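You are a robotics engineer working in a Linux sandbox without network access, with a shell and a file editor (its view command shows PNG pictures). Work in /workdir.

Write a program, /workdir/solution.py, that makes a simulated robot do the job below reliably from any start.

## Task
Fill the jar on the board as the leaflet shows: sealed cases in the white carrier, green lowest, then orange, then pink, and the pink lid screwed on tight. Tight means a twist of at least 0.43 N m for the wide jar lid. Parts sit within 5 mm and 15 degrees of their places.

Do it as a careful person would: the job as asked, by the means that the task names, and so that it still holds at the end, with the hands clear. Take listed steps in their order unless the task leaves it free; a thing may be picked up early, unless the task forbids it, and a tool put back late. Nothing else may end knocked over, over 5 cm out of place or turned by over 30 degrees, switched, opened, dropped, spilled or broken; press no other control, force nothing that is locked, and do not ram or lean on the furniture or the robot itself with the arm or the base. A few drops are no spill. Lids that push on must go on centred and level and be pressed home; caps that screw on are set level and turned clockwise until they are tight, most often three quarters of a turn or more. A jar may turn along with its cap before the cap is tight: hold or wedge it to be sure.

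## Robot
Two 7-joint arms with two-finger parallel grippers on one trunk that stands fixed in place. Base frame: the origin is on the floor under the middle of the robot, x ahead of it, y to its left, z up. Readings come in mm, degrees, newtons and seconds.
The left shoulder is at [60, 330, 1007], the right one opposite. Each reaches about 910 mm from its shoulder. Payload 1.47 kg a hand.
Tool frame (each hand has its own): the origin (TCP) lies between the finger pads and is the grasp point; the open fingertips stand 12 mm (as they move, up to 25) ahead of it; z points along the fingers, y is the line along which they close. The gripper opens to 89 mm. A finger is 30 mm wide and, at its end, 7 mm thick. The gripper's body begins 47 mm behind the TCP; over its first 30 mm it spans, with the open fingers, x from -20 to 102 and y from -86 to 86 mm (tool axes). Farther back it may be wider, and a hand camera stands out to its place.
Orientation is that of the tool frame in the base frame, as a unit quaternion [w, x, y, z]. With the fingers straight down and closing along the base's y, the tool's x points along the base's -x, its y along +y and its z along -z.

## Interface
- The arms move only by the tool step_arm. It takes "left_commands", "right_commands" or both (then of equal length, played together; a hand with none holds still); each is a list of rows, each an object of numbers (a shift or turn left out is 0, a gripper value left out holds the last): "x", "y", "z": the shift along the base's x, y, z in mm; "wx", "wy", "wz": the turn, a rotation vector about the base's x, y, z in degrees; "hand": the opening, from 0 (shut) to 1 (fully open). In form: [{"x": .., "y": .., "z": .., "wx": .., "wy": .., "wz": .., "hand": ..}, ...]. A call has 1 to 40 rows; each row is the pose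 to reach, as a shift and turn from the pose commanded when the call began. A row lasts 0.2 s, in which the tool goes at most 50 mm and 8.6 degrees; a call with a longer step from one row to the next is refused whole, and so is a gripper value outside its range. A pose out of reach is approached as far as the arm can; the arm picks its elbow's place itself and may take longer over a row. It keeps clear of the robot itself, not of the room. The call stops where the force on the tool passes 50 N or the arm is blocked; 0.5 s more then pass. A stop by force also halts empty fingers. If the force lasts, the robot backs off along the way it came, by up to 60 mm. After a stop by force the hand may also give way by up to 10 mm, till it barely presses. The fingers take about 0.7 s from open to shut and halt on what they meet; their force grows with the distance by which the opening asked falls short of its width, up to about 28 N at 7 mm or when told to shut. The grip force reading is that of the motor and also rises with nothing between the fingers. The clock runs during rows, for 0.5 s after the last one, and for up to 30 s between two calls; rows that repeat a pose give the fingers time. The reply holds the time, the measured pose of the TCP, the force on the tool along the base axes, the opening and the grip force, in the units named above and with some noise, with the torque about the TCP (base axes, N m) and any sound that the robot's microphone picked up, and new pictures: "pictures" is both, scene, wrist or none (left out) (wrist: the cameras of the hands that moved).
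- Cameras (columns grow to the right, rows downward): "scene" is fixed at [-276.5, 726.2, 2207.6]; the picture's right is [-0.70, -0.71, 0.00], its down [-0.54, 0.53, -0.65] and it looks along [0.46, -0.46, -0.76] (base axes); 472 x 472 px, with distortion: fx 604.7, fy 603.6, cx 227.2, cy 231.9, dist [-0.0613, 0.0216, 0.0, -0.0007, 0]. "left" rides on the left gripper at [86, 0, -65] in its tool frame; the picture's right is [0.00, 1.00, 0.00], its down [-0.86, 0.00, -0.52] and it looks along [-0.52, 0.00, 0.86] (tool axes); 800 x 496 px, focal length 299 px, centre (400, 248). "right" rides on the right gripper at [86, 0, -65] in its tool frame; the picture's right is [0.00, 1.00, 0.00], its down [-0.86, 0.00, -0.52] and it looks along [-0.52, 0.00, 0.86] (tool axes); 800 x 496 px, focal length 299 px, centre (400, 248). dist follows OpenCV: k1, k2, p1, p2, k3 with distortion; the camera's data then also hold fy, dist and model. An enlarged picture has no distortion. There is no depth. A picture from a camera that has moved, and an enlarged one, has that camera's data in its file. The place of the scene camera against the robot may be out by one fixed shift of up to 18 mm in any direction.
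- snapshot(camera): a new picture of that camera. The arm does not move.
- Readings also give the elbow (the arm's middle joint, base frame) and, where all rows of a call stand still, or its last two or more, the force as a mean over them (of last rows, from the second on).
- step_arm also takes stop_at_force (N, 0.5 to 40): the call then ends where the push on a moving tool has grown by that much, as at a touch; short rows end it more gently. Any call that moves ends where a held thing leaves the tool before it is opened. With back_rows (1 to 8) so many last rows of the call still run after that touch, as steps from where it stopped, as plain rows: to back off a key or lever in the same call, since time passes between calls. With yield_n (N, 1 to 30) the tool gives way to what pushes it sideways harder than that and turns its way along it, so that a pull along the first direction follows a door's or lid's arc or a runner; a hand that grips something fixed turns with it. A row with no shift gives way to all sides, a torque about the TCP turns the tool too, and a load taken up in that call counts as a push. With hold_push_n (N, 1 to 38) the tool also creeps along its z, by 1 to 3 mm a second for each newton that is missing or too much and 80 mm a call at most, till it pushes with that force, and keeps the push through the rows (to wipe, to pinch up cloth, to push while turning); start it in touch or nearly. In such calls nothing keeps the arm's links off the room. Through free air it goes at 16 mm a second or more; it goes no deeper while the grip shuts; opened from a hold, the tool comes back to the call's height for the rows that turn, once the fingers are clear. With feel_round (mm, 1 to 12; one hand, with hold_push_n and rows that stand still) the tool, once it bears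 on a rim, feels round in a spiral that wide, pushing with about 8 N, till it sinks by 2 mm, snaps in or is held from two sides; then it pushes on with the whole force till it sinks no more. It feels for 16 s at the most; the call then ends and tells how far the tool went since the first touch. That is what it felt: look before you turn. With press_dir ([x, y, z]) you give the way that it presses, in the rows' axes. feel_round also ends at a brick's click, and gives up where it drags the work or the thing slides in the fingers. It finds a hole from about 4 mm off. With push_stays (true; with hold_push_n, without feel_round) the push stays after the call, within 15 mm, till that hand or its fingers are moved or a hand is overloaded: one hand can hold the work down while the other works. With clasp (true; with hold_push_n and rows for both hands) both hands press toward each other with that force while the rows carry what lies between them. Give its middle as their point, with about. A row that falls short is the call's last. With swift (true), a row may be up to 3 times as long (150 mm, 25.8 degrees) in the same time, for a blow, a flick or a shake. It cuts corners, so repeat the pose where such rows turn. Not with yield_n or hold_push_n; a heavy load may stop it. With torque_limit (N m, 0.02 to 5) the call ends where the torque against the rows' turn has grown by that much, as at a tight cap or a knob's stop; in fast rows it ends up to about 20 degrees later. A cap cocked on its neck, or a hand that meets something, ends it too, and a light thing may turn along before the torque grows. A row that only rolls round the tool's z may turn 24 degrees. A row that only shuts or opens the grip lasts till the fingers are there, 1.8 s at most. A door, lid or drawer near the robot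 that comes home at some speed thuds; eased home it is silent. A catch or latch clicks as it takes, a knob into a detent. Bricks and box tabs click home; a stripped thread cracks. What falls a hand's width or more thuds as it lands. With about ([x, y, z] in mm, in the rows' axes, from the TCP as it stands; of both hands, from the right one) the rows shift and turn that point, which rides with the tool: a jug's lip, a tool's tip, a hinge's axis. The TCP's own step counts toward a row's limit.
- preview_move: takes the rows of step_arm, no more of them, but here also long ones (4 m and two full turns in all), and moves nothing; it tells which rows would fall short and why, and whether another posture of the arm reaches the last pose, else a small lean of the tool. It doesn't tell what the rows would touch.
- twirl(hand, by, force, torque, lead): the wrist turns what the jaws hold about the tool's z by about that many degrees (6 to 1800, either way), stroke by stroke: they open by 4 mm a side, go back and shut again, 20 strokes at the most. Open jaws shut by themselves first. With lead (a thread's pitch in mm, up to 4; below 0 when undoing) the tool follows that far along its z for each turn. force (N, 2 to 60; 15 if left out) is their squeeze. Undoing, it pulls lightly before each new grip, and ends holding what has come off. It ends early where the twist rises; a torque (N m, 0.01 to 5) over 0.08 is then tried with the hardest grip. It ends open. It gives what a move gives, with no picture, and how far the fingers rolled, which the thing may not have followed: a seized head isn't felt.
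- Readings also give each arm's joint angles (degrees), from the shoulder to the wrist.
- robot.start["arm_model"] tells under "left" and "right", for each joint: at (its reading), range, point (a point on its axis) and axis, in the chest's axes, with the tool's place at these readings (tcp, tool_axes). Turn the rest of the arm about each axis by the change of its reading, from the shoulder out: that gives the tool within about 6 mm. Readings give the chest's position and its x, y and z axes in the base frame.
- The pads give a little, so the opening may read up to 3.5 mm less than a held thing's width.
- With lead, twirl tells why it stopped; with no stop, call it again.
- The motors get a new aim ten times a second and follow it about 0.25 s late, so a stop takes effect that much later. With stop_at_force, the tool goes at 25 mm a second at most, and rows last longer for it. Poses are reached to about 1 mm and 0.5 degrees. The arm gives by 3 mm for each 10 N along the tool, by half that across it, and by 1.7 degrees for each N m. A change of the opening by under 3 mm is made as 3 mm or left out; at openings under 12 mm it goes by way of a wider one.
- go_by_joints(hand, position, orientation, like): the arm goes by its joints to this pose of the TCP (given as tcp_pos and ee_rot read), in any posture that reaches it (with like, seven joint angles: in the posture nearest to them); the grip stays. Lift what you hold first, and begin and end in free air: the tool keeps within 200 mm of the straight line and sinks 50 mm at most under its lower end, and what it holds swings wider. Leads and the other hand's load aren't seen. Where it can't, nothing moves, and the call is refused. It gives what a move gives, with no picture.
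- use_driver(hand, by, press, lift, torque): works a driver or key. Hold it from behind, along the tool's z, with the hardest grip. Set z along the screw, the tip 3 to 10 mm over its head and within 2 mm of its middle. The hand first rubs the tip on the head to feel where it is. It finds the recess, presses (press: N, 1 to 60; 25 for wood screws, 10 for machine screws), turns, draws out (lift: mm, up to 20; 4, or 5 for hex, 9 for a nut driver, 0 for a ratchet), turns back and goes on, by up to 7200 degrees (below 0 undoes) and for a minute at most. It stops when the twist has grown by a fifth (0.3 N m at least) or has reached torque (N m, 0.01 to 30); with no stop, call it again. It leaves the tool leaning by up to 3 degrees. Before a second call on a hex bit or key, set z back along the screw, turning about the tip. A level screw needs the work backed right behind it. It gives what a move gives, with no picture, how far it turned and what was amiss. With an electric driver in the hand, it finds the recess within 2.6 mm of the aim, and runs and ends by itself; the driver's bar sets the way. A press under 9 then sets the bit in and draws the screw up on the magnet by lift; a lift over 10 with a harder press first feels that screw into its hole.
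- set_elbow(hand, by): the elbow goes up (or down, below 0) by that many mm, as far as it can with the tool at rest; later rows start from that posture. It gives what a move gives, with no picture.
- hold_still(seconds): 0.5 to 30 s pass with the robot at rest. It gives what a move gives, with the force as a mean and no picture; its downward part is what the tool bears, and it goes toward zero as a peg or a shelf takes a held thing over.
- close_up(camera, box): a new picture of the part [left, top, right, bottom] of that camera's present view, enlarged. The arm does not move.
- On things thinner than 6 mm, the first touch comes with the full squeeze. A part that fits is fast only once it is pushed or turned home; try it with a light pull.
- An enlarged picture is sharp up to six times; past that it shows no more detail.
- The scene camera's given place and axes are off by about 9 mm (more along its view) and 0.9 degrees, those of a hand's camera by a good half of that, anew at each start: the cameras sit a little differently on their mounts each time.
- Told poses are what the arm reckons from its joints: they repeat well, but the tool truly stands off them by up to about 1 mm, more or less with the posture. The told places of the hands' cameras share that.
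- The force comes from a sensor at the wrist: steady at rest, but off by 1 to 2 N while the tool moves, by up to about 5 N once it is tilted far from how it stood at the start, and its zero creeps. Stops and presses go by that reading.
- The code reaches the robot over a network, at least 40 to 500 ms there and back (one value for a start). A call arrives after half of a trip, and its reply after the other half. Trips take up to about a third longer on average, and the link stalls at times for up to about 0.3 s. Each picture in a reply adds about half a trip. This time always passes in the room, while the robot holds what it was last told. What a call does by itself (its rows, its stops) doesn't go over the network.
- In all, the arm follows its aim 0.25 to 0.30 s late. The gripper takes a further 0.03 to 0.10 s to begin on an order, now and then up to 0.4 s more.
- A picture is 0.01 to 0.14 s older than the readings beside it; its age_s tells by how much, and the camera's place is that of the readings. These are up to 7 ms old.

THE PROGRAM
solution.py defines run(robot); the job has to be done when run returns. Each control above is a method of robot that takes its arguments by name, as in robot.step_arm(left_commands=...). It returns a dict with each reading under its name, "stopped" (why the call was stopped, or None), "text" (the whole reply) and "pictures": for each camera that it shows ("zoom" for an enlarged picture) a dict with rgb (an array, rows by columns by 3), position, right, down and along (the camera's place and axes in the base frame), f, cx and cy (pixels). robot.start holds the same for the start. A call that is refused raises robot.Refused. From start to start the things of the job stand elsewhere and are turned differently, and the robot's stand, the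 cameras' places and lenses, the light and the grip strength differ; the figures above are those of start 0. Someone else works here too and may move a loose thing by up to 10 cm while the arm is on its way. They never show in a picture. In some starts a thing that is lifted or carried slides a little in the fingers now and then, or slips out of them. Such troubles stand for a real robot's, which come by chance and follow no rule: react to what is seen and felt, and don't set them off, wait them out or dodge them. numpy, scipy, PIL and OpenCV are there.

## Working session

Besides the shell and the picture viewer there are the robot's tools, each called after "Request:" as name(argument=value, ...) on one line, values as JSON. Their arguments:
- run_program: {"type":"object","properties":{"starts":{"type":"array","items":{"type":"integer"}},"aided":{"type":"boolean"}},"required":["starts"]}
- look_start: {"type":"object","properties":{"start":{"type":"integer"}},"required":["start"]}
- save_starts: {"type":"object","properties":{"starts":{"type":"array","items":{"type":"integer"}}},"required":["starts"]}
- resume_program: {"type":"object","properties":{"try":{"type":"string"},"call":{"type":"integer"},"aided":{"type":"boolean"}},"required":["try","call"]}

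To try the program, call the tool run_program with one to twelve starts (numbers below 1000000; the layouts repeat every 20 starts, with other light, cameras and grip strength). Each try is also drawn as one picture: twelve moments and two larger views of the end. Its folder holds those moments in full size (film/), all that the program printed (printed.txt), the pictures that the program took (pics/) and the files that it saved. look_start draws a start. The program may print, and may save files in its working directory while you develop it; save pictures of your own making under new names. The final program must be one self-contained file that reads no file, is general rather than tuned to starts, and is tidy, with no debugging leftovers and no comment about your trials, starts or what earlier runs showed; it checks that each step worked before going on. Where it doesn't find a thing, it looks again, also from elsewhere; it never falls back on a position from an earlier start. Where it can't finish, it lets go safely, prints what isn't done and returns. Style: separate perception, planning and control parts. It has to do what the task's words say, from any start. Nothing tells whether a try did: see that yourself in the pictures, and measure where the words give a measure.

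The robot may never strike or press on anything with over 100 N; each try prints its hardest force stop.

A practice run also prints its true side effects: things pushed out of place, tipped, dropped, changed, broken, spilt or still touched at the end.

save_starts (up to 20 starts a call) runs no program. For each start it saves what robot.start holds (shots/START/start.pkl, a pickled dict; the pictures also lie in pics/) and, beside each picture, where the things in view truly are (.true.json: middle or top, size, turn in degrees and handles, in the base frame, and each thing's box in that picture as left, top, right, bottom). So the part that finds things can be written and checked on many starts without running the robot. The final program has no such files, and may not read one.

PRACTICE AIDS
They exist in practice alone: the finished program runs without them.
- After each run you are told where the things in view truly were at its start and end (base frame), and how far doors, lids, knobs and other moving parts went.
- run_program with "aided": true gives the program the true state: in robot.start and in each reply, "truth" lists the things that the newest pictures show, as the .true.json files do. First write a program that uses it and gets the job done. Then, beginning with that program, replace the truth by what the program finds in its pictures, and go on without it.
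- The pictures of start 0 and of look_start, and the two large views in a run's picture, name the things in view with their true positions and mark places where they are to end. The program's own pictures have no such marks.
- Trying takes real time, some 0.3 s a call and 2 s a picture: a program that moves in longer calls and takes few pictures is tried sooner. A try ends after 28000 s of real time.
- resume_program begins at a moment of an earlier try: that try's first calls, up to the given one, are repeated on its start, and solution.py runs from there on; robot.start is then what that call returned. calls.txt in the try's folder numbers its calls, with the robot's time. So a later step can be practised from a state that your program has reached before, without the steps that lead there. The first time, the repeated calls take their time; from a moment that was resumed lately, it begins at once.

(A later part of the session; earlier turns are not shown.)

View /tmp/a.png

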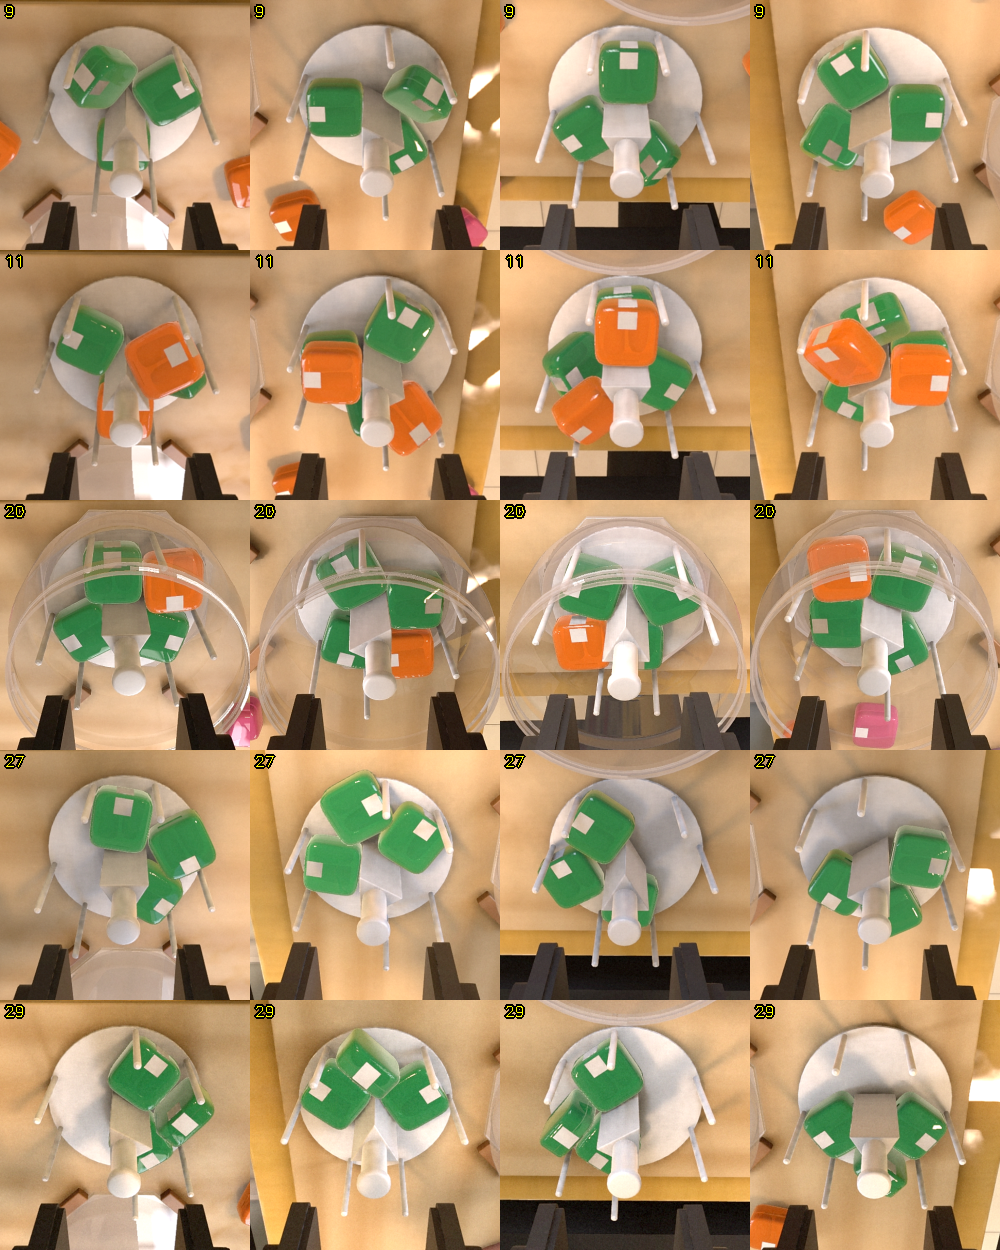

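```bash
cd /workdir; ls; wc -l src/*.py; cat build.sh; cat src/k_job.py
```

```text
build.sh
dev
exp
pics
runs
shots
solution.py
src
start0
   162 src/a_geometry.py
    99 src/b_parts.py
   186 src/c_core.py
    35 src/d_calib.py
    95 src/e_models.py
   323 src/f_find.py
   202 src/g_scene.py
    64 src/h_reach.py
   367 src/i_plan.py
   140 src/j_control.py
   559 src/k_job.py
  2232 total
#!/bin/bash
# usage: build.sh [final | extra.py]
cd /workdir
python3 - "$@" <<'P'
import sys,glob
s='\n\n\n'.join(open(f).read().strip('\n') for f in sorted(glob.glob('src/*.py')))+'\n'
if sys.argv[1:]!=['final']:
    s+=open('dev/debug.py').read()
    for f in sys.argv[1:]: s+='\n'+open(f).read()
open('solution.py','w').write(s); compile(s,'solution.py','exec'); print(len(s.splitlines()),'lines')
P
# =====================================================================================
# The job
# =====================================================================================

# Places for the left hand, mirrored for the right: to look for the board, and to wait.
FIRST_LOOKOUTS = [(330, 170, 1100), (450, 170, 1130), (400, 280, 1080)]
PARKING = (280, 390, 1280)
# Places over the board to look from: arm, x and y in the board's frame, turn of the hand against the arm.
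LOOKOUTS = [("left", (-50, 130), 25), ("right", (-50, -130), 25), ("right", (-90, -250), 90),
            ("left", (-90, 250), 90), ("left", (-20, 60), 160), ("right", (-60, -60), 160)]
# How often each step may be taken, and how many searches may be in vain, till one more case is packed.
TRIES = {"survey": 3, "recover": 14, "place_carrier": 8, "pack_case": 12, "lift_carrier": 3, "take_off_stray": 6,
         "set_right": 7, "centre_carrier": 2, "close_jar": 5}
VAIN_SEARCHES = 3


class Job:
    def __init__(self, robot):
        start = robot.start
        chest = Pose(start["chest position"], np.transpose(start["chest axes"]))
        self.chains = {name: Chain(start["arm_model"][name], chest) for name in SIDES}
        self.arms = {name: Arm(robot, name) for name in SIDES}
        self.arm = self.arms["right"]  # the one at work; the other is parked
        self.scene = Scene()
        self.planner = Planner(self.scene, self.chains)
        self.tried = collections.Counter()
        self.surveyed = self.tight = self.troubled = False

    # ---- Getting about ---------------------------------------------------------------

    def travel(self, arm, goal):
        points = hand_wires(round(arm.opening))
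        if arm.held:
            points = np.r_[points, arm.grip.local(arm.held.part.wires)]
        route = goal and self.planner.route(arm.name, arm.joints, goal, points)
        if not route:
            raise Trouble(f"the {arm.name} arm has no free way")
        for pose, joints in route:
            arm.swing(pose, joints)

    def downward(self, arm, place, swivel, pitch=0.0):
        """The tool pointing down at a place, swivelled outward from the line of its arm."""
        yaw = bearing(place - self.chains[arm.name].shoulder) + SIDES[arm.name] * swivel
        return Pose(place, turn([0, 0, yaw]) @ DOWN @ turn([0, pitch, 0]))

    def park(self, arm):
        goal = self.downward(arm, np.multiply(PARKING, [1, SIDES[arm.name], 1]), 60)
        if not arm.aim.near(goal, 10, 10):
            self.travel(arm, goal)

    def send(self, name, goal, opening):
        """Put an arm to work at or near a pose in free air, with the other one parked."""
        for arm in self.arms.values():
            if arm.name != name:
                self.park(arm)
        self.arm = self.arms[name]
        if goal is None or not self.arm.aim.near(goal, 30, 25):
            self.travel(self.arm, goal)
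        self.arm.set_opening(opening)

    def hover_for(self, move):
        """Send the arm of a move over its thing; returns that pose."""
        if move is None:
            raise Trouble("no way was found to reach the jar")
        hover = self.planner.hover(move.arm, move.thing.part, move.grip, move.thing.pose)
        self.send(move.arm, hover, move.thing.part.opening)
        return hover

    def hover_over(self, thing):
        """Send an arm to where its camera sees a thing from near by."""
        for name in self.arm_order():
            for pose in self.planner.viewpoints(name, thing.pose.p):
                return self.send(name, pose, thing.part.opening)
        self.scene.forget(thing)
        raise Trouble(f"the {thing.name} is out of reach")

    def arm_order(self):
        return sorted(SIDES, key=lambda name: name != self.arm.name)

    def rise(self):
        """Go straight up to the height of travel."""
        arm = self.arm
        hang = overhang(arm.held.part, arm.grip) if arm.held else 0.0
        height = self.planner.travel_height(hang)
        if arm.aim.p[2] < height - 5:
            clear = arm.aim.backed(min(STAND_OFF, height - arm.aim.p[2] - 5))
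            top = self.planner.raised(arm.name, upright(clear) if slant(clear) > 8 else clear, hang)
            arm.glide(clear, top or clear.at_height(height))

    # ---- Looking ---------------------------------------------------------------------

    def find_board(self):
        for place in FIRST_LOOKOUTS:
            for arm in sorted(self.arms.values(), key=lambda arm: abs(arm.pose.p[1])):
                goal = self.downward(arm, np.multiply(place, [1, SIDES[arm.name], 1]), 30)
                arm.swing(goal, self.chains[arm.name].solve(goal))
                arm.set_opening(FULL_OPENING)
            fit = find_board([arm.look() for arm in self.arms.values()])
            if fit.support > FAINT:
                return fit.pose
        raise Trouble("the board with the jar was not found")

    def look_out(self, name, place, swivel):
        goal = self.downward(self.arms[name], self.scene.board.apply([*place, 250]), swivel, 12)
        self.send(name, self.chains[name].leaned_in(goal, goal.p, 24), FULL_OPENING)
        view = self.arm.look()
        view.board_chroma = self.arm.board_chroma = board_chroma(view, self.scene.board)
        return view

    def survey(self):
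        """Find the board, then the jar closely from two sides, and all that lies about."""
        self.scene.board = self.find_board()
        wide, close = [], []
        for lookout in LOOKOUTS[:2]:
            wide.append(self.look_out(*lookout))
            close.append(self.arm.look_at(self.scene.board.apply(45 * UP), 95))
        fit = fit_jar(close, fit_jar(wide, self.scene.board, (5, 5, 5, 0, 0, 1)).pose)
        if fit.support < FAINT:
            raise Trouble("the jar was not seen clearly")
        self.scene.board = fit.pose
        for view in wide:
            self.scene.update(view)
        self.surveyed = True

    def search(self, kind):
        """The loose things of a kind; where none is known, they are looked for from place after place."""
        for lookout in LOOKOUTS:
            if not self.scene.lying(kind):
                self.scene.update(self.look_out(*lookout))
                self.scene.margin = 150.0
        if not self.scene.lying(kind):
            self.tried["search"] += 1
            if kind in LAYERS and self.tried["search"] == 1:  # it may be hidden in the jar
                self.scene.stray = np.zeros(3)
            raise Trouble(f"no {Thing(kind, None).name} was found")
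        return sorted(self.scene.lying(kind), key=lambda thing: np.linalg.norm(thing.pose.p - self.arm.pose.p))

    def gauge_grip(self, view):
        """See anew how the thing sits in the fingers, if it shows clearly; returns whether it did."""
        arm = self.arm
        fit = find_held(view.within(arm.pose), self.scene.model(arm.held.kind), arm.grip.inverse())
        if fit.support > SURE:
            arm.grip, arm.held.pose = fit.pose.inverse(), arm.pose * fit.pose
        return fit.support > SURE

    def gauge_jar(self, view):
        """See anew where the jar stands, if enough of it shows; returns whether it did."""
        fit = fit_jar([view], self.scene.board, (3, 3, 1, 0, 0, 1))
        if fit.support > FAINT:
            self.scene.board = fit.pose
        return fit.support > FAINT

    def gauge_carrier(self, views, carrier, play=2.5):
        model = self.scene.model("carrier")
        fit = model.fit(views, carrier.pose, (play, play, 0.7, 0, 0, 4), WIDE_REACHES if play > 3 else FAIR_REACHES)
        if fit.support < LIKELY:
            self.scene.forget(carrier)
            raise Trouble("the carrier is not seen where it was")
        carrier.pose = fit.pose

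    def gauge_lid(self):
        """See how the lid sits on the jar; returns its pose in the board's frame."""
        board = self.scene.board
        fit = find_lid_on_jar(self.arm.look_at(board.apply(JAR_HEIGHT * UP), 80).within(board))
        if fit.support < LIKELY:
            raise Trouble("the lid is not seen on the jar")
        self.scene.lid = Thing("lid", board * fit.pose)
        return fit.pose

    def inspect(self, carrier, filled=None):
        """See, from over it, how the carrier stands and how its topmost cases lie."""
        view = self.arm.look_at(carrier.middle, 66)
        self.gauge_carrier([view], carrier, 2.5 if self.scene.carrier else 6.0)
        self.scene.read_bays(view, carrier, filled)

    def look_for_stray(self, carrier):
        """Look at the carrier from all round; returns the case that lies amiss on it, or None."""
        views = []
        for pose in self.planner.viewpoints(self.arm.name, carrier.pose.p):
            self.travel(self.arm, pose)
            views.append(self.arm.look_at(carrier.middle, 75))
        if len(views) < 2:
            raise Trouble("the carrier can't be seen from all round")
        self.gauge_carrier(views, carrier)
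        return self.scene.read_stray(views, carrier)

    def look_into_jar(self):
        scene = self.scene
        self.hover_for(next(self.planner.holds(Thing("carrier", scene.board * CARRIER_SEATS[0]), self.arm_order()), None))
        view = self.arm.look_at(scene.board.apply(60 * UP), 85)
        scene.read_jar(view)
        if scene.carrier and not scene.lid:
            self.gauge_jar(view.behind(scene.solids(scene.carrier)))
        elif not scene.lid and not self.gauge_jar(view):
            self.surveyed = False
            raise Trouble("the jar is not seen where it was")

    # ---- Taking and leaving ----------------------------------------------------------

    def approach(self, kind, plan):
        """Hover over a thing of this kind that was just seen to be there; returns the move planned for it."""
        things, confirmed = self.search(kind), False
        for _ in range(4):
            move = plan(things)
            thing = move.thing if move else things[0]
            if move:
                hover = self.hover_for(move)
                if confirmed:
                    return move, hover
            elif confirmed:
                self.scene.forget(thing)
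                raise Trouble(f"no way was found to take the {thing.name}")
            else:
                self.hover_over(thing)
            self.scene.update(self.arm.look(), within=260, expected=thing)
            confirmed = any(np.linalg.norm(seen.pose.p - thing.pose.p) < 30 for seen in self.scene.lying(kind))
            if confirmed and kind in LAYERS:
                case = self.search(kind)[0]
                self.scene.update(self.arm.look_at(case.middle, 42), kinds=[kind], expected=case)
            things = self.search(kind)[:1]
        raise Trouble(f"the {things[0].name} is not seen in the same place twice")

    def close_in(self, move):
        """Go from just before a thing till it is between the fingers."""
        tool = move.thing.pose * move.grip
        self.arm.glide(tool.backed(STAND_OFF - 12))
        if self.arm.feel(tool, 6) > 2.5:
            raise Blocked(f"the fingers met something on their way to the {move.thing.name}")

    def take(self, kind, plan):
        """Pick up a loose thing of this kind; returns the move planned for it."""
        move, hover = self.approach(kind, plan)
        arm, thing, way = self.arm, move.thing, [hover]
        try:
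            for _ in range(3):
                arm.glide(*way, (thing.pose * move.grip).backed(STAND_OFF))
                view = arm.look_at(thing.middle, thing.part.radius + 8)
                fit = self.scene.model(kind).fit([view], thing.pose, (3, 3, 3, 6, 6, 5))
                if fit.support < SURE:
                    raise Trouble(f"the {thing.name} is no longer where it was seen")
                believed, thing.pose, way = thing.pose, fit.pose.levelled() if fit.pose.tilt < 3.5 else fit.pose, []
                if (not self.planner.has_room(thing, thing.pose * move.grip, 0.5)
                        or move.bay is not None and sealed(view, kind, thing.pose) < 0.05):
                    raise Trouble(f"the {thing.name} lies otherwise than it seemed")
                if thing.pose.near(believed, 3.5, 6):
                    break
            self.close_in(move)
            arm.seize(thing, move.grip)
        except Blocked:
            self.planner.failed.append((arm.name, thing.pose * move.grip))
            raise
        finally:
            self.scene.forget(thing)
        arm.glide(arm.aim.backed(STAND_OFF), hover)
        return move

    def bring(self, goal):
        """Carry the held thing till it hovers over a pose."""
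        hover = self.planner.hover(self.arm.name, self.arm.held.part, self.arm.grip, goal)
        self.travel(self.arm, hover)
        return hover

    def bring_to_jar(self, goal):
        """Carry the held carrier or lid to just over the jar's mouth; returns the goal as seen from there."""
        arm, seat = self.arm, self.scene.board.inverse() * goal
        self.bring(goal)
        view = arm.look_at(self.scene.board.apply(90 * UP), 100)
        if not self.gauge_grip(view) and arm.held.part is CARRIER:  # the lid is checked once it lies on the jar
            raise Trouble("the carrier has shifted in the fingers")
        self.gauge_jar(view.behind(self.scene.solids(arm.held)))
        arm.glide(self.planner.over_mouth(arm.name, arm.held.part, arm.grip, self.scene.board * seat))
        return self.scene.board * seat

    def let_go(self):
        """Open the fingers; returns the thing that they held."""
        thing = self.arm.release(self.arm.held.part.opening)
        if thing.part is CARRIER:
            self.scene.carrier_yaw = thing.pose.yaw
        return thing

    def lay_down(self, rest):
        """Leave the held thing on the board, where it will rest in this pose."""
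        arm = self.arm
        hover = self.bring(rest)
        arm.glide((rest * arm.grip).backed(STAND_OFF))
        self.gauge_grip(arm.look_at(arm.held.middle, arm.held.part.radius + 15))
        tool = rest * arm.grip
        if arm.feel(tool.shifted(8 * UP), 4) < 2.5:
            arm.feel(tool.shifted(-1.5 * UP), 4)
        self.scene.loose.insert(0, self.let_go())
        arm.glide(arm.aim.backed(STAND_OFF), hover)

    def get_clear(self):
        """End with an empty hand, clear of everything."""
        arm = self.arm
        self.rise()
        if arm.held:
            rest = next(self.planner.rests(arm.name, arm.held, arm.grip, [np.eye(3)], 12), None)
            if rest is None:
                raise Trouble(f"there is no room to put the {arm.held.name} down")
            self.lay_down(rest)

    # ---- The carrier -----------------------------------------------------------------

    def place_carrier(self):
        seats = [self.scene.board * seat for seat in CARRIER_SEATS]
        move = self.take("carrier", lambda things: self.planner.knob_move(things[0], seats, self.arm_order()))
        self.stand_carrier(self.bring_to_jar(move.goal))

    def stand_carrier(self, seat):
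        """Lower the held carrier onto the jar's floor and leave it there."""
        arm = self.arm
        if arm.feel((seat * arm.grip).shifted(-1.5 * UP), 4) > 6:
            raise Trouble("the carrier did not go down into the jar")
        self.scene.carrier = self.let_go()
        self.rise()
        self.look_into_jar()

    def seize_carrier(self, move):
        """Take hold of the carrier in the jar; returns what the empty hand weighed."""
        self.hover_for(move)
        self.gauge_carrier([self.arm.look_at(move.thing.middle, 66)], move.thing)
        self.arm.glide((move.thing.pose * move.grip).backed(STAND_OFF))
        tare = self.arm.weigh()
        self.close_in(move)
        self.arm.seize(move.thing, move.grip)
        self.scene.carrier = None
        return tare

    def centre_carrier(self):
        self.seize_carrier(next(self.planner.holds(self.scene.carrier, self.arm_order()), None))
        arm, seat = self.arm, self.scene.carrier_seat(self.arm.held.pose)
        arm.glide(arm.aim.shifted(4 * UP), (seat * arm.grip).shifted(4 * UP))
        self.stand_carrier(seat)

    def lift_carrier(self):
        """Stand the carrier on the board, where the fingers can get at all that is on it."""
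        scene = self.scene
        focus = scene.stray if scene.stray is not None else scene.packed[scene.to_set_right()[0]].p
        move = self.planner.lifting(focus, self.arm_order())
        heaviest = self.seize_carrier(move) + CARRIER_WEIGHT + CASE_WEIGHT * len(scene.packed) + 0.7 * JAR_WEIGHT
        arm, seat = self.arm, scene.carrier_seat(move.thing.pose)
        aside = seat * Pose(5 * UP - 2 * unit(focus * [1, 1, 0]))  # lest what juts out catch under the jar's neck
        arm.glide(arm.aim.shifted(4 * UP), aside * arm.grip)
        if arm.feel(arm.aim.shifted(JAR_HEIGHT * UP), 6) > 5 or arm.weigh() > heaviest:
            self.stand_carrier(seat)
            raise Trouble("the carrier does not come out of the jar")
        self.rise()
        self.lay_down(move.goal)

    # ---- The cases -------------------------------------------------------------------

    def pack_case(self):
        """Put one case into a bay, or else lay it so that it can go in next."""
        scene, planner = self.scene, self.planner
        layer = scene.open_layer()
        colour = LAYERS[layer]
        move = self.take(colour, lambda cases: planner.case_move(cases, layer, self.arm_order()))
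        if move.bay is None:
            self.lay_down(move.goal)
            return
        arm, hover = self.arm, self.bring(move.goal)
        view = arm.look_at(scene.carrier.pose.apply(55 * UP), 66)
        if not (self.gauge_grip(view) and planner.suits_bay(arm.grip)):
            raise Trouble(f"the {colour} case has shifted in the fingers")
        self.gauge_carrier([view.behind(scene.solids(arm.held))], scene.carrier)
        seat = scene.seat(layer, move.bay)
        mouth = planner.over_mouth(arm.name, CASE, arm.grip, seat)
        arm.glide(mouth)
        if arm.feel(planner.in_bay(arm.grip, seat), 4) > 5:
            raise Trouble(f"the {colour} case did not go down its bay")
        arm.release(CASE_WIDTH + 4.5)
        arm.glide(mouth, hover)
        self.inspect(scene.carrier, (layer, move.bay))
        if (layer, move.bay) not in scene.packed:
            raise Trouble(f"the {colour} case is not seen in its bay")
        if scene.full():
            self.look_into_jar()

    def visit_carrier(self):
        """Inspect the carrier, which stands on the board; returns it."""
        carrier = self.search("carrier")[0]
        self.hover_for(next(self.planner.holds(carrier, self.arm_order()), None))
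        self.inspect(carrier)
        return carrier

    def unpack(self, move, carrier):
        """Take a case off the carrier and lay it on the board."""
        case, on_carrier = move.thing, carrier.pose.inverse() * move.thing.pose
        self.hover_for(move)
        arm = self.arm
        self.gauge_carrier([arm.look_at(carrier.middle, 75)], carrier)
        case.pose = carrier.pose * on_carrier
        hover, above, entry, tool = self.planner.way_in(move)
        self.planner.failed.append((arm.name, tool))  # till it has worked
        arm.glide(hover, above, entry)
        if arm.feel(tool, 3) > 2.5:
            arm.glide(entry)
            raise Trouble(f"the fingers met something on their way to the {case.name} on the carrier")
        arm.seize(case, move.grip)
        if arm.feel(entry, 6) > 2.5:
            arm.feel(tool, 3)
            arm.release(case.part.opening)
            arm.glide(entry)
            raise Trouble(f"the {case.name} is stuck on the carrier")
        self.planner.failed.pop()
        arm.glide(above, hover)
        self.lay_down(move.goal)
        self.scene.forget(case)
        self.scene.update(arm.look(), within=200, kinds=[case.kind])

    def push(self, stroke):
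        """Push a case along with the fingertips on its top."""
        self.send(stroke.arm, stroke.hover, stroke.opening)
        arm = self.arm
        arm.glide(stroke.hover, stroke.start.backed(14))
        if arm.feel(stroke.start.backed(-6), 3) > 12:
            self.planner.failed.append((arm.name, stroke.start))
            raise Trouble("the fingertips met something on their way to a case on the carrier")
        arm.rub(stroke.end.at_height(arm.aim.p[2]), 4)
        arm.glide(stroke.end.backed(STAND_OFF), stroke.hover)
        arm.set_opening(CASE.opening)

    def take_off_stray(self):
        """Draw a stray case off the carrier if it lies between two bays, or else pick it off."""
        carrier, arms = self.visit_carrier(), self.arm_order()
        stray = self.look_for_stray(carrier)
        if stray is None:
            return
        between = abs(wrap(bearing(self.scene.stray), 120)) > 35 and self.tried["take_off_stray"] % 3 != 0
        stroke = self.planner.dragging(stray, carrier, arms)
        move = None if stroke and between else self.planner.unpacking(stray, carrier, arms)
        if move:
            self.unpack(move, carrier)
        elif stroke:
            self.push(stroke)
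            self.scene.update(self.arm.look(), within=200, kinds=[stray.kind])
        else:
            raise Trouble(f"no way was found to take the stray {stray.name}")

    def set_right(self):
        """Push a crooked case to its seat or, where that does not serve, take it out of its bay."""
        scene, carrier = self.scene, self.visit_carrier()
        for place in scene.to_set_right()[:1]:
            stroke = self.planner.straightening(carrier, place, self.arm_order())
            if stroke and self.tried["set_right"] < TRIES["set_right"] - 1:
                self.push(stroke)
            else:
                case = Thing(LAYERS[place[0]], carrier.pose * scene.packed.pop(place))
                move = self.planner.unpacking(case, carrier, self.arm_order())
                if move:
                    self.unpack(move, carrier)
                else:
                    scene.packed[place] = carrier.pose.inverse() * case.pose
            self.visit_carrier()

    # ---- The lid ---------------------------------------------------------------------

    def place_lid(self):
        """Set the lid on the jar's neck; returns the grip, in which the open fingers stay."""
        seats = [self.scene.board * Pose.level(LID_LOOSE * UP, yaw) for yaw in range(0, 360, 30)]
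        move = self.take("lid", lambda things: self.planner.knob_move(things[0], seats, self.arm_order()))
        seat = self.bring_to_jar(move.goal)
        if abs(self.arm.feel((seat * self.arm.grip).shifted(-8 * UP), 5) - 8) > 4:
            raise Trouble("the lid did not go onto the jar's neck")
        self.scene.lid = self.let_go()
        return self.arm.grip

    def reach_for_lid(self):
        """Bring the open fingers to the knob of the lid on the jar; returns the grip."""
        move = next(self.planner.holds(self.scene.lid, self.arm_order()), None)
        self.hover_for(move)
        self.arm.glide((move.thing.pose * move.grip).backed(STAND_OFF))
        self.close_in(move)
        return move.grip

    def close_jar(self):
        """Screw the lid on; if it sits askew or does not run down its thread, take it off again."""
        grip = self.reach_for_lid() if self.scene.lid else self.place_lid()
        arm, before = self.arm, self.gauge_lid()
        if before.near(Pose(LID_LOOSE * UP), 6.5, 3):
            twist = arm.screw(540, 1.3 * LID_TIGHT, LID_PITCH)
            arm.set_opening(LID.opening)
            after = self.gauge_lid()
            if after.tilt < 1.5 and after.p[2] < max(before.p[2] - 1.5, LID_HOME + 1.5):
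                self.tight = twist > 1.05 * LID_TIGHT
                self.rise()
                return
        arm.screw(-400, 1.0, LID_PITCH)
        if arm.opening < LID.width + 3:
            arm.seize(self.scene.lid, grip)
            self.scene.lid = None
        raise Trouble("the lid did not sit right on the jar")

    # ---- The whole -------------------------------------------------------------------

    def recover(self):
        scene = self.scene
        self.get_clear()
        self.look_into_jar()
        if scene.carrier and scene.unaccounted():
            self.look_for_stray(scene.carrier)

    def agenda(self):
        """The steps that the state of the work calls for. Only the last of them can't be done without."""
        scene = self.scene
        if not self.surveyed:
            return [self.survey]
        if self.troubled:
            return [self.recover]
        if scene.lid:
            return [] if self.tight else [self.close_jar]
        amiss = [self.take_off_stray] * (scene.stray is not None) + [self.set_right] * bool(scene.to_set_right())
        if not scene.carrier:
            return amiss + [self.place_carrier]
        steps = [self.lift_carrier] if any(map(self.may_try, amiss)) else []
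        if not scene.full():
            return steps + [self.pack_case]
        return steps + [self.centre_carrier] * scene.off_centre() + [self.close_jar]

    def may_try(self, step):
        return self.tried[step.__name__] < TRIES[step.__name__] and self.tried["search"] < VAIN_SEARCHES

    def attempt(self, step):
        try:
            step()
            self.troubled = False
        except (Trouble, ValueError, cv2.error) as trouble:  # the latter two where a picture gives too little to go on
            print(f"Trouble: {trouble}.")
            self.troubled = True

    def work(self):
        most_packed = 0
        while step := next(filter(self.may_try, self.agenda()), None):
            self.tried[step.__name__] += 1
            self.attempt(step)
            if len(self.scene.packed) > most_packed:
                most_packed = len(self.scene.packed)
                self.tried.clear()

    def leave(self):
        if self.scene.board:
            self.get_clear()
            self.park(self.arm)

    def left_undone(self):
        scene = self.scene
        left = [] if scene.carrier else ["the carrier is not in the jar"]
        left += [f"{scene.missing(colour)} {colour} case(s) not packed" for colour in LAYERS if scene.missing(colour)]
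        left += [f"a {LAYERS[layer]} case does not sit in its place" for layer, _ in scene.crooked(ALLOWED)]
        return left if self.tight else left + ["the lid is not screwed on tight"]


def run(robot):
    job = Job(robot)
    job.work()
    job.attempt(job.leave)
    left = job.left_undone()
    print(f"Not done: {'; '.join(left)}." if left else "Done: the jar is filled and its lid is tight.")
```

```bash
cd /workdir; cat src/i_plan.py
```

```text
# =====================================================================================
# Planning: grips and moves
# =====================================================================================

SIDES = {"left": 1, "right": -1}
STAND_OFF = 30.0      # from where the fingers go straight at a thing
HOVER = 165.0         # height of the TCP over the board in travel
RELEASE = 76.0        # lowest height of the TCP over a bay: below it the fingers' links meet the jar's rim
GRIP_INSET = 4.0      # the fingers hold a case this far behind its middle, to pass the carrier's pins
PRESS_OPENING = 12.5  # of the fingers when their tips turn a case
DRAG_RADIUS = 92.0    # how far from the carrier's axis a stray case is drawn

# The fittings of the workplace, in the board's frame: leaflet stand, stock jar, tray and wall.
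KEEP_OUT = [Solid(np.r_[grid((85, 300), (-550, -122), [-11]), grid((182, 300), (-550, -122), [257])]),
            spindle([(46, -11), (46, 122)], 16, (168, -58, 0)),
            box((88, 215), (268, 445), (-11, 7)),
            box((-600, 600), (-900, -540), (-11, 900))]


def grip_at(part, tip, camera_side, pitch=0.0):
    """The tool in a part's frame: fingertips at `tip`, pitched about the line along which they close."""
    R = turn([0, 0, camera_side + 180]) @ DOWN @ turn([0, pitch, 0])
    return Pose(tip, R).backed(fingertip(part.width))


def overhang(part, grip):
    """How far a held part reaches beyond the TCP."""
    return grip.local(part.wires)[:, 2].max()


def upright(tool):
    """The tool at the same place, with its fingers straight down."""
    return Pose(tool.p, Pose(R=tool.R @ DOWN).levelled().R @ DOWN)


def slant(tool):
    """The angle between the fingers and straight down."""
    return 180.0 - tool.tilt


# Grips with which a case can go into a bay, best first, and those that only serve to lay it better.
BAY_GRIPS = [grip_at(CASE, [-GRIP_INSET, 0, CASE_HEIGHT / 2 - depth], side, pitch)
             for pitch in (0, 5, -5) for side in (0, 180) for depth in (10, 7)]
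CASE_GRIPS = [grip_at(CASE, [0, 0, 0], side, pitch).backed(back)
              for back in (1, 4, 7) for side in range(0, 360, 90) for pitch in range(-180, 180, 15)]
CASE_SIDEWAYS = [turn(90 * heading(side)) for side in range(0, 360, 90)]
CASE_LAYS = [np.eye(3), DOWN] + CASE_SIDEWAYS
KNOB_GRIPS = {kind: [grip_at(PARTS[kind], height * UP, side) for side in range(0, 360, 15)]
              for kind, height in (("carrier", CARRIER_HEIGHT - 17), ("lid", LID_SKIRT + 7))}
# Ways to pinch a case in a tight place: the turn that brings the pinched faces to y, and their flat stretch.
SIDE_FACE, BROAD_FACE = grid(span(10, 2), [0], span(6, 2)), grid(span(13, 2), [0], span(13, 2))
PINCHES = [(replace(CASE, width=width, opening=width + 4.5), turn(R), face)
           for width, R, face in ((CASE_WIDTH, (0, 0, 0), SIDE_FACE), (CASE_WIDTH, (0, 0, 90), SIDE_FACE),
                                  (CASE_HEIGHT, (90, 0, 0), BROAD_FACE))]


@dataclass
class Move:
    """An arm takes a thing with a grip and brings it to a pose."""
    arm: str
    thing: Thing
    grip: Pose
    goal: Pose
    bay: int = None


@dataclass
class Stroke:
    """An arm comes down from a hover, sets its fingertips on a case at the start and pushes it to the end."""
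    arm: str
    opening: float
    hover: Pose
    start: Pose
    end: Pose


@functools.lru_cache(maxsize=None)
def hand_wires(opening):
    return np.concatenate([solid.wires() for solid in finger_solids(opening)] + [solid.wires(10) for solid in HAND_BODY])


def pinches(case, obstacles, margin):
    """Grips on any part of a case with which the fingers miss the obstacle points, each with its merit."""
    shifts = span(22, 1.0)[:, None]
    for (part, flip, face), side, pitch in itertools.product(PINCHES, (0, 180), range(0, 360, 10)):
        R = turn([0, 0, side]) @ turn([0, pitch, 0])
        frame = case.pose * Pose(R=flip @ R)
        if slant(frame) > 60:
            continue
        x, y, z = frame.local(obstacles).T
        depth = np.full(len(shifts), 4.0 - fingertip(part.opening))
        for low, high in (solid.bounds for solid in finger_solids(part.opening)[:2]):
            beside = (np.abs(y) > low[1] - margin) & (np.abs(y) < high[1] + margin)
            ahead = np.where(np.abs(x[beside] - shifts) < high[0] + margin, z[beside], np.inf)
            depth = np.minimum(depth, ahead.min(1, initial=np.inf) - high[2] - margin)
        x, _, z = (face @ R).T
        area = 4.0 * ((np.abs(x - shifts) < 14) & (z < depth[:, None] + fingertip(part.opening) - 1.5)).sum(1)
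        best = np.argmax(np.minimum(area, 160) - np.abs(shifts[:, 0]))
        if area[best] >= 24:
            grip = Pose(flip @ R @ [shifts[best, 0], 0, depth[best]], flip @ R)
            yield min(area[best], 100) + 20 * margin - 0.5 * slant(frame), replace(case, part=part), grip


class Planner:
    def __init__(self, scene, chains):
        self.scene, self.chains = scene, chains
        self.failed = []  # (arm, pose of the tool) that could not be reached in spite of the plan
        self.columns = [(spindle([(65, -400), (65, 60)], 12), Pose(chain.shoulder)) for chain in chains.values()]

    def clear(self, tools, points, margin, but=None):
        """Whether points that ride with the tool keep clear of everything in all these poses."""
        obstacles = [(solid, self.scene.board) for solid in [TABLE, BOARD_SLAB, JAR_BODY] + CHOCKS + KEEP_OUT]
        things = [thing for thing in self.scene.loose + [self.scene.lid] if thing and thing is not but]
        obstacles += self.columns + [pair for thing in things for pair in self.scene.solids(thing)]
        cloud = np.concatenate([tool.apply(points) for tool in tools])
        return not any(solid.holds(where.local(cloud), margin).any() for solid, where in obstacles)

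    def travel_height(self, hang):
        """The height of the TCP at which what hangs this far below it passes over the jar."""
        return self.scene.board.p[2] + max(HOVER, JAR_HEIGHT + 18 + hang)

    def raised(self, arm, tool, hang=0.0, most_lean=14):
        """The tool at the height of travel, or None."""
        tool = tool.at_height(self.travel_height(hang))
        return self.chains[arm].leaned_in(tool, tool.backed(-hang).p, most_lean)

    def hover(self, arm, part, grip, pose, most_lean=14):
        """The upright tool over a part's pose, high enough to carry the part over the jar, or None."""
        tips = (pose * grip).backed(-fingertip(part.width))
        return self.raised(arm, upright(tips), overhang(part, grip), most_lean)

    def reaches(self, arm, tool, hover):
        """Whether the arm reaches both poses without unwinding its wrist between them."""
        if hover is None:
            return False
        low, high = self.chains[arm].solve(tool), self.chains[arm].solve(hover)
        return low is not None and abs(low[6] - high[6]) < 90

    def has_failed(self, arm, tool):
        return any(name == arm and tool.near(other, 30, 20) for name, other in self.failed)

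    def has_room(self, thing, tool, margin):
        """Whether the open fingers can go straight at a thing till the tool has this pose."""
        return self.clear(tool.backed(STAND_OFF).way_to(tool, 3), hand_wires(thing.part.opening), margin, but=thing)

    def can_take(self, arm, thing, grip, pose, margin=2.5):
        """Whether the arm can take the thing from this pose with this grip, or leave it there."""
        tool = pose * grip
        if slant(tool) > 62 or self.has_failed(arm, tool) or not self.has_room(thing, tool, margin):
            return False
        hover = self.hover(arm, thing.part, grip, pose)
        points = np.r_[hand_wires(thing.part.opening), grip.local(thing.part.wires)]
        return (self.reaches(arm, tool, hover)
                and self.clear([hover] + hover.way_to(tool.backed(STAND_OFF), 5), points, margin, but=thing))

    def over_mouth(self, arm, part, grip, seat):
        """The tool when the part is just above the jar's rim, straight over its seat."""
        bottom = self.scene.board.p[2] + JAR_HEIGHT + 5
        above = seat.at_height(bottom - part.wires[:, 2].min())
        return self.chains[arm].leaned_in(above * grip, above.at_height(bottom).p, 6) or above * grip

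    def in_bay(self, grip, seat):
        """The tool when it lets a case go: at its seat, or as near as the jar's mouth allows."""
        tool = seat.shifted(0.7 * UP) * grip
        return tool.at_height(max(tool.p[2], self.scene.board.p[2] + RELEASE))

    def can_fill(self, arm, grip, seat):
        return self.reaches(arm, self.in_bay(grip, seat), self.hover(arm, CASE, grip, seat, 10))

    def suits_bay(self, grip):
        """Whether a case that is held like this can go in without the fingers meeting the carrier."""
        tip = grip.backed(-fingertip(CASE_WIDTH)).p
        return slant(grip) < 8 and abs(tip[0] + GRIP_INSET + 0.5) < 3 and tip[2] < CASE_HEIGHT / 2 - 3.5

    def packing(self, cases, poses, bays, arms, layer):
        """A move that takes one of the cases from its pose straight into one of the bays, or None."""
        fills = functools.lru_cache(None)(lambda arm, grip, bay: self.can_fill(arm, grip, self.scene.seat(layer, bay)))
        for grips, margin in ((BAY_GRIPS[:4], 5.0), (BAY_GRIPS, 2.5)):
            for arm, grip, (case, pose) in itertools.product(arms, grips, zip(cases, poses)):
                open_bays = [bay for bay in bays if fills(arm, grip, bay)]
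                if open_bays and self.can_take(arm, case, grip, pose, margin):
                    return Move(arm, case, grip, self.scene.seat(layer, open_bays[0]), open_bays[0])
        return None

    def free_spots(self, thing):
        """Places on the board with room round them for the thing, those in front of the jar first."""
        room = thing.part.footprint + 12
        spots = grid(np.arange(BOARD_X[0] + room, BOARD_X[1] - room, 20), span(BOARD_Y[1] - room - 10, 20), [0])
        disc = grid(span(room, 6), span(room, 6), [6])
        disc = disc[np.linalg.norm(disc[:, :2], axis=1) <= room]
        for spot in sorted(spots, key=lambda spot: np.linalg.norm(spot - [-140, 0, 0])):
            place = self.scene.board.apply(spot)
            if np.linalg.norm(spot) > JAR_RADIUS + 65 and self.clear([Pose(place)], disc, 3, but=thing):
                yield place

    def places(self, thing, turns, spots):
        """Poses in which the thing, turned by one of the turns, would lie on one of so many free spots."""
        for place in itertools.islice(self.free_spots(thing), spots):
            for R, yaw in itertools.product(turns, range(0, 360, 30)):
                height = -(thing.part.solids[0].corners @ R.T)[:, 2].min()
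                yield Pose(place + height * UP, turn([0, 0, yaw]) @ R)

    def rests(self, arm, thing, grip, turns, spots=4):
        """Those of the places in which the arm can leave the thing."""
        return (pose for pose in self.places(thing, turns, spots) if self.can_take(arm, thing, grip, pose))

    def laying(self, case, pose, turns, arms, good):
        """A move that takes a case from a pose and lays it, turned by one of the turns, in a good one; or None."""
        worst = {grip: max(slant(pose * grip), min(slant(Pose(R=R) * grip) for R in turns)) for grip in CASE_GRIPS}
        grips = sorted((grip for grip in CASE_GRIPS if worst[grip] < 62), key=lambda grip: round(worst[grip] / 10))
        moves = (Move(arm, case, grip, rest) for grip, arm in itertools.product(grips, arms)
                 if self.can_take(arm, case, grip, pose) for rest in self.rests(arm, case, grip, turns))
        return next((move for move in itertools.islice(moves, 40) if good(case, move.goal)), None)

    def case_move(self, cases, layer, arms):
        """A move that packs one of the cases or else lays one so that fewer moves are left to do it; or None."""
        bays = [bay for bay in BAYS if (layer, bay) not in self.scene.packed]

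        def packing(case, pose):
            return self.packing([case], [pose], bays, arms, layer)

        def righting(case, pose):
            if pose.tilt > 125:
                return self.laying(case, pose, CASE_SIDEWAYS, arms, righting)
            return self.laying(case, pose, [np.eye(3)], arms, packing)

        def moving(case, pose):
            return self.laying(case, pose, [max(CASE_LAYS, key=lambda R: R[2] @ pose.R[2])], arms, righting)

        if not any(self.can_fill(arm, grip, self.scene.seat(layer, bay))
                   for arm, grip, bay in itertools.product(arms, BAY_GRIPS, bays)):
            return None
        move = self.packing(cases, [case.pose for case in cases], bays, arms, layer)
        for way, case in itertools.product((righting, moving), cases):
            move = move or way(case, case.pose)
        return move

    def knob_grips(self, thing, arms):
        """Arms, grips on a thing's knob and leans allowed over the jar, the best first."""
        for most_lean, arm in itertools.product((0, 6), arms):
            homeward = unit((self.chains[arm].shoulder - thing.pose.p) * [1, 1, 0])
            for grip in sorted(KNOB_GRIPS[thing.kind], key=lambda grip: -(thing.pose * grip).R[:, 0] @ homeward):
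                yield arm, grip, most_lean

    def knob_move(self, thing, goals, arms):
        """A move that brings the loose carrier or lid to one of the goals at the jar, or None."""
        for arm, grip, most_lean in self.knob_grips(thing, arms):
            if self.can_take(arm, thing, grip, thing.pose, 4.0):
                for goal in sorted(goals, key=lambda goal: abs(wrap(goal.yaw - thing.pose.yaw))):
                    if self.reaches(arm, goal * grip, self.hover(arm, thing.part, grip, goal, most_lean)):
                        return Move(arm, thing, grip, goal)
        return None

    def holds(self, thing, arms):
        """Moves that take the carrier or the lid where it is at the jar, and leave it there."""
        for arm, grip, most_lean in self.knob_grips(thing, arms):
            if self.reaches(arm, thing.pose * grip, self.hover(arm, thing.part, grip, thing.pose, most_lean)):
                yield Move(arm, thing, grip, thing.pose)

    def lifting(self, focus, arms):
        """A move that stands the carrier on the board with room beside it toward a point of it, or None."""
        carrier, outward = self.scene.carrier, unit(focus * [1, 1, 0])
        holds = list(itertools.islice(self.holds(carrier, arms), 12))

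        def merit(rest):
            beside = rest.apply(DRAG_RADIUS * outward + 25 * UP)
            return (self.scene.off_board(beside) < -30, rest.R @ outward @ unit(rest.p - self.scene.board.p) > -0.1,
                    self.clear([Pose(beside)], CASE.wires, 14))

        for rest, move in itertools.product(sorted(self.places(carrier, [np.eye(3)], 8), key=merit, reverse=True), holds):
            if self.can_take(move.arm, carrier, move.grip, rest):
                return replace(move, goal=rest)
        return None

    def way_in(self, move):
        """The tool's poses on its way to a case on the carrier: over it, over the entry, at the entry, at the case."""
        tool, hover = move.thing.pose * move.grip, self.hover(move.arm, move.thing.part, move.grip, move.thing.pose)
        entry = tool.backed(3 * STAND_OFF)
        return hover and [hover, entry.at_height(max(entry.p[2], hover.p[2])), entry, tool]

    def can_unpack(self, move):
        """Whether the fingers get in to a case on the carrier, and out again with it."""
        way = self.way_in(move)
        if way is None or self.has_failed(move.arm, way[-1]):
            return False
        tools = [pose for a, b in zip(way, way[1:]) for pose in a.way_to(b, 10)]
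        return (all(self.reaches(move.arm, pose, way[0]) for pose in way[1:])
                and self.clear(tools, move.grip.local(CASE.wires), -3.0)
                and self.clear(tools[:-4], hand_wires(move.thing.part.opening), 1.0)
                and self.clear(tools[-4:], hand_wires(move.thing.part.opening), -0.5))

    def unpacking(self, case, carrier, arms):
        """A move that takes a case off the carrier, which stands on the board, and lays it down; or None."""
        floor = carrier.pose.apply(grid(span(90, 3), span(90, 3), [CARRIER_FLOOR]))
        points = np.concatenate([floor] + [at.apply(solid.wires(2.5)) for solid, at in self.scene.solids(carrier)])
        points = points[np.linalg.norm(points - case.pose.p, axis=1) < 65]
        options = [option for margin in (2.5, 1.5, 0.7, 0.0) for option in pinches(case, points, margin)]
        for (_, thing, grip), arm in itertools.product(sorted(options, key=lambda option: -option[0]), arms):
            if self.can_unpack(Move(arm, thing, grip, thing.pose)):
                turns = sorted(CASE_LAYS, key=lambda R: slant(Pose(R=R) * grip))[:2]
                for rest in self.rests(arm, thing, grip, turns):
                    return Move(arm, thing, grip, rest)
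        return None

    def stroke(self, arms, opening, ends, margin, but=None):
        """The first stroke between a pair of the fingertips' poses that one of the arms can make, or None."""
        for tips, arm in itertools.product(ends, arms):
            start, end = (tip.backed(fingertip(opening)) for tip in tips)
            if self.has_failed(arm, start) or not self.clear([start], hand_wires(opening), margin, but):
                continue
            hover = self.raised(arm, start, most_lean=0)
            if self.reaches(arm, start, hover) and self.reaches(arm, end, hover):
                tools = hover.way_to(start, 10) + start.way_to(end, 8) + end.backed(STAND_OFF).way_to(hover, 5)
                if self.clear(tools, hand_wires(opening), margin, but):
                    return Stroke(arm, opening, hover, start, end)
        return None

    def straightening(self, carrier, place, arms):
        """A stroke that brings a crooked case to its seat, or None."""
        seat, lying = case_seat(*place), self.scene.packed[place]
        error = wrap(lying.yaw - seat.yaw)
        start = carrier.pose * Pose.level(lying.at_height(seat.p[2]).p, seat.yaw + error / 2)
        end = carrier.pose * Pose.level(seat.p, seat.yaw - error / 2)
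        tips = [Pose(CASE_HEIGHT / 2 * UP, turn([0, 0, side]) @ DOWN) for side in (180, 0)]
        return self.stroke(arms, PRESS_OPENING, [(start * tip, end * tip) for tip in tips], 3.0, but=carrier)

    def dragging(self, case, carrier, arms):
        """A stroke that draws a case out between two bays of the carrier and onto the board, or None."""
        corners = case.pose.apply(CASE_BODY.corners)
        top = corners[corners[:, 2] > corners[:, 2].max() - 1.5].mean(0)
        side = bearing(case.pose.p - carrier.pose.p)
        gap = side - wrap(side - carrier.pose.yaw - 60, 120)
        shift = (carrier.pose.p + DRAG_RADIUS * heading(gap) - case.pose.p) * [1, 1, 0]
        aside = np.clip((carrier.pose.p - top) @ heading(gap + 90), -12, 12) * heading(gap + 90)
        tips = [Pose(top + out * heading(gap) + share * aside, turn([0, 0, gap + swivel]) @ DOWN)
                for out in (4, 8, 12) for share in (0.3, 1) for swivel in (180, 0, 90, 270)]
        ends = [(tip, tip.shifted(shift)) for tip in tips]
        return self.stroke(arms, 0, ends, 2.5) or self.stroke(arms, 0, ends, 0.5)

    def viewpoints(self, arm, point):
        """Poses of the tool from which its camera sees a point from four sides, in the order of the wrist's turn."""
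        chain, poses = self.chains[arm], []
        for side in range(0, 360, 90):
            tool = Pose(point + 20 * heading(side), turn([0, 0, side + 180]) @ DOWN)
            poses.append(self.raised(arm, tool, most_lean=20))
        return sorted(filter(None, poses), key=lambda pose: chain.solve(pose)[6])

    def route(self, arm, joints, goal, points):
        """Poses with their joint angles by which the arm gets to a goal through free air, or None."""
        chain = self.chains[arm]
        start, end = chain.forward(joints)[0], chain.solve(goal)
        if end is None:
            return None

        def free(a, b):
            return self.clear([chain.forward(a + (b - a) * t)[0] for t in np.linspace(0, 1, 25)[1:-1]], points, 5.0)

        if free(joints, end):
            return [(goal, end)]
        for back, rise in ((60, 40), (120, 100), (200, 200)):
            middle = chain.solve(goal.shifted((start.p - goal.p) / 2 + [-back, 0, rise]))
            if middle is not None:
                for roll in ((joints[6] + end[6]) / 2, joints[6], end[6]):
                    via = np.r_[middle[:6], roll]
                    if free(joints, via) and free(via, end):
                        return [(chain.forward(via)[0], via), (goal, end)]
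        return None
```

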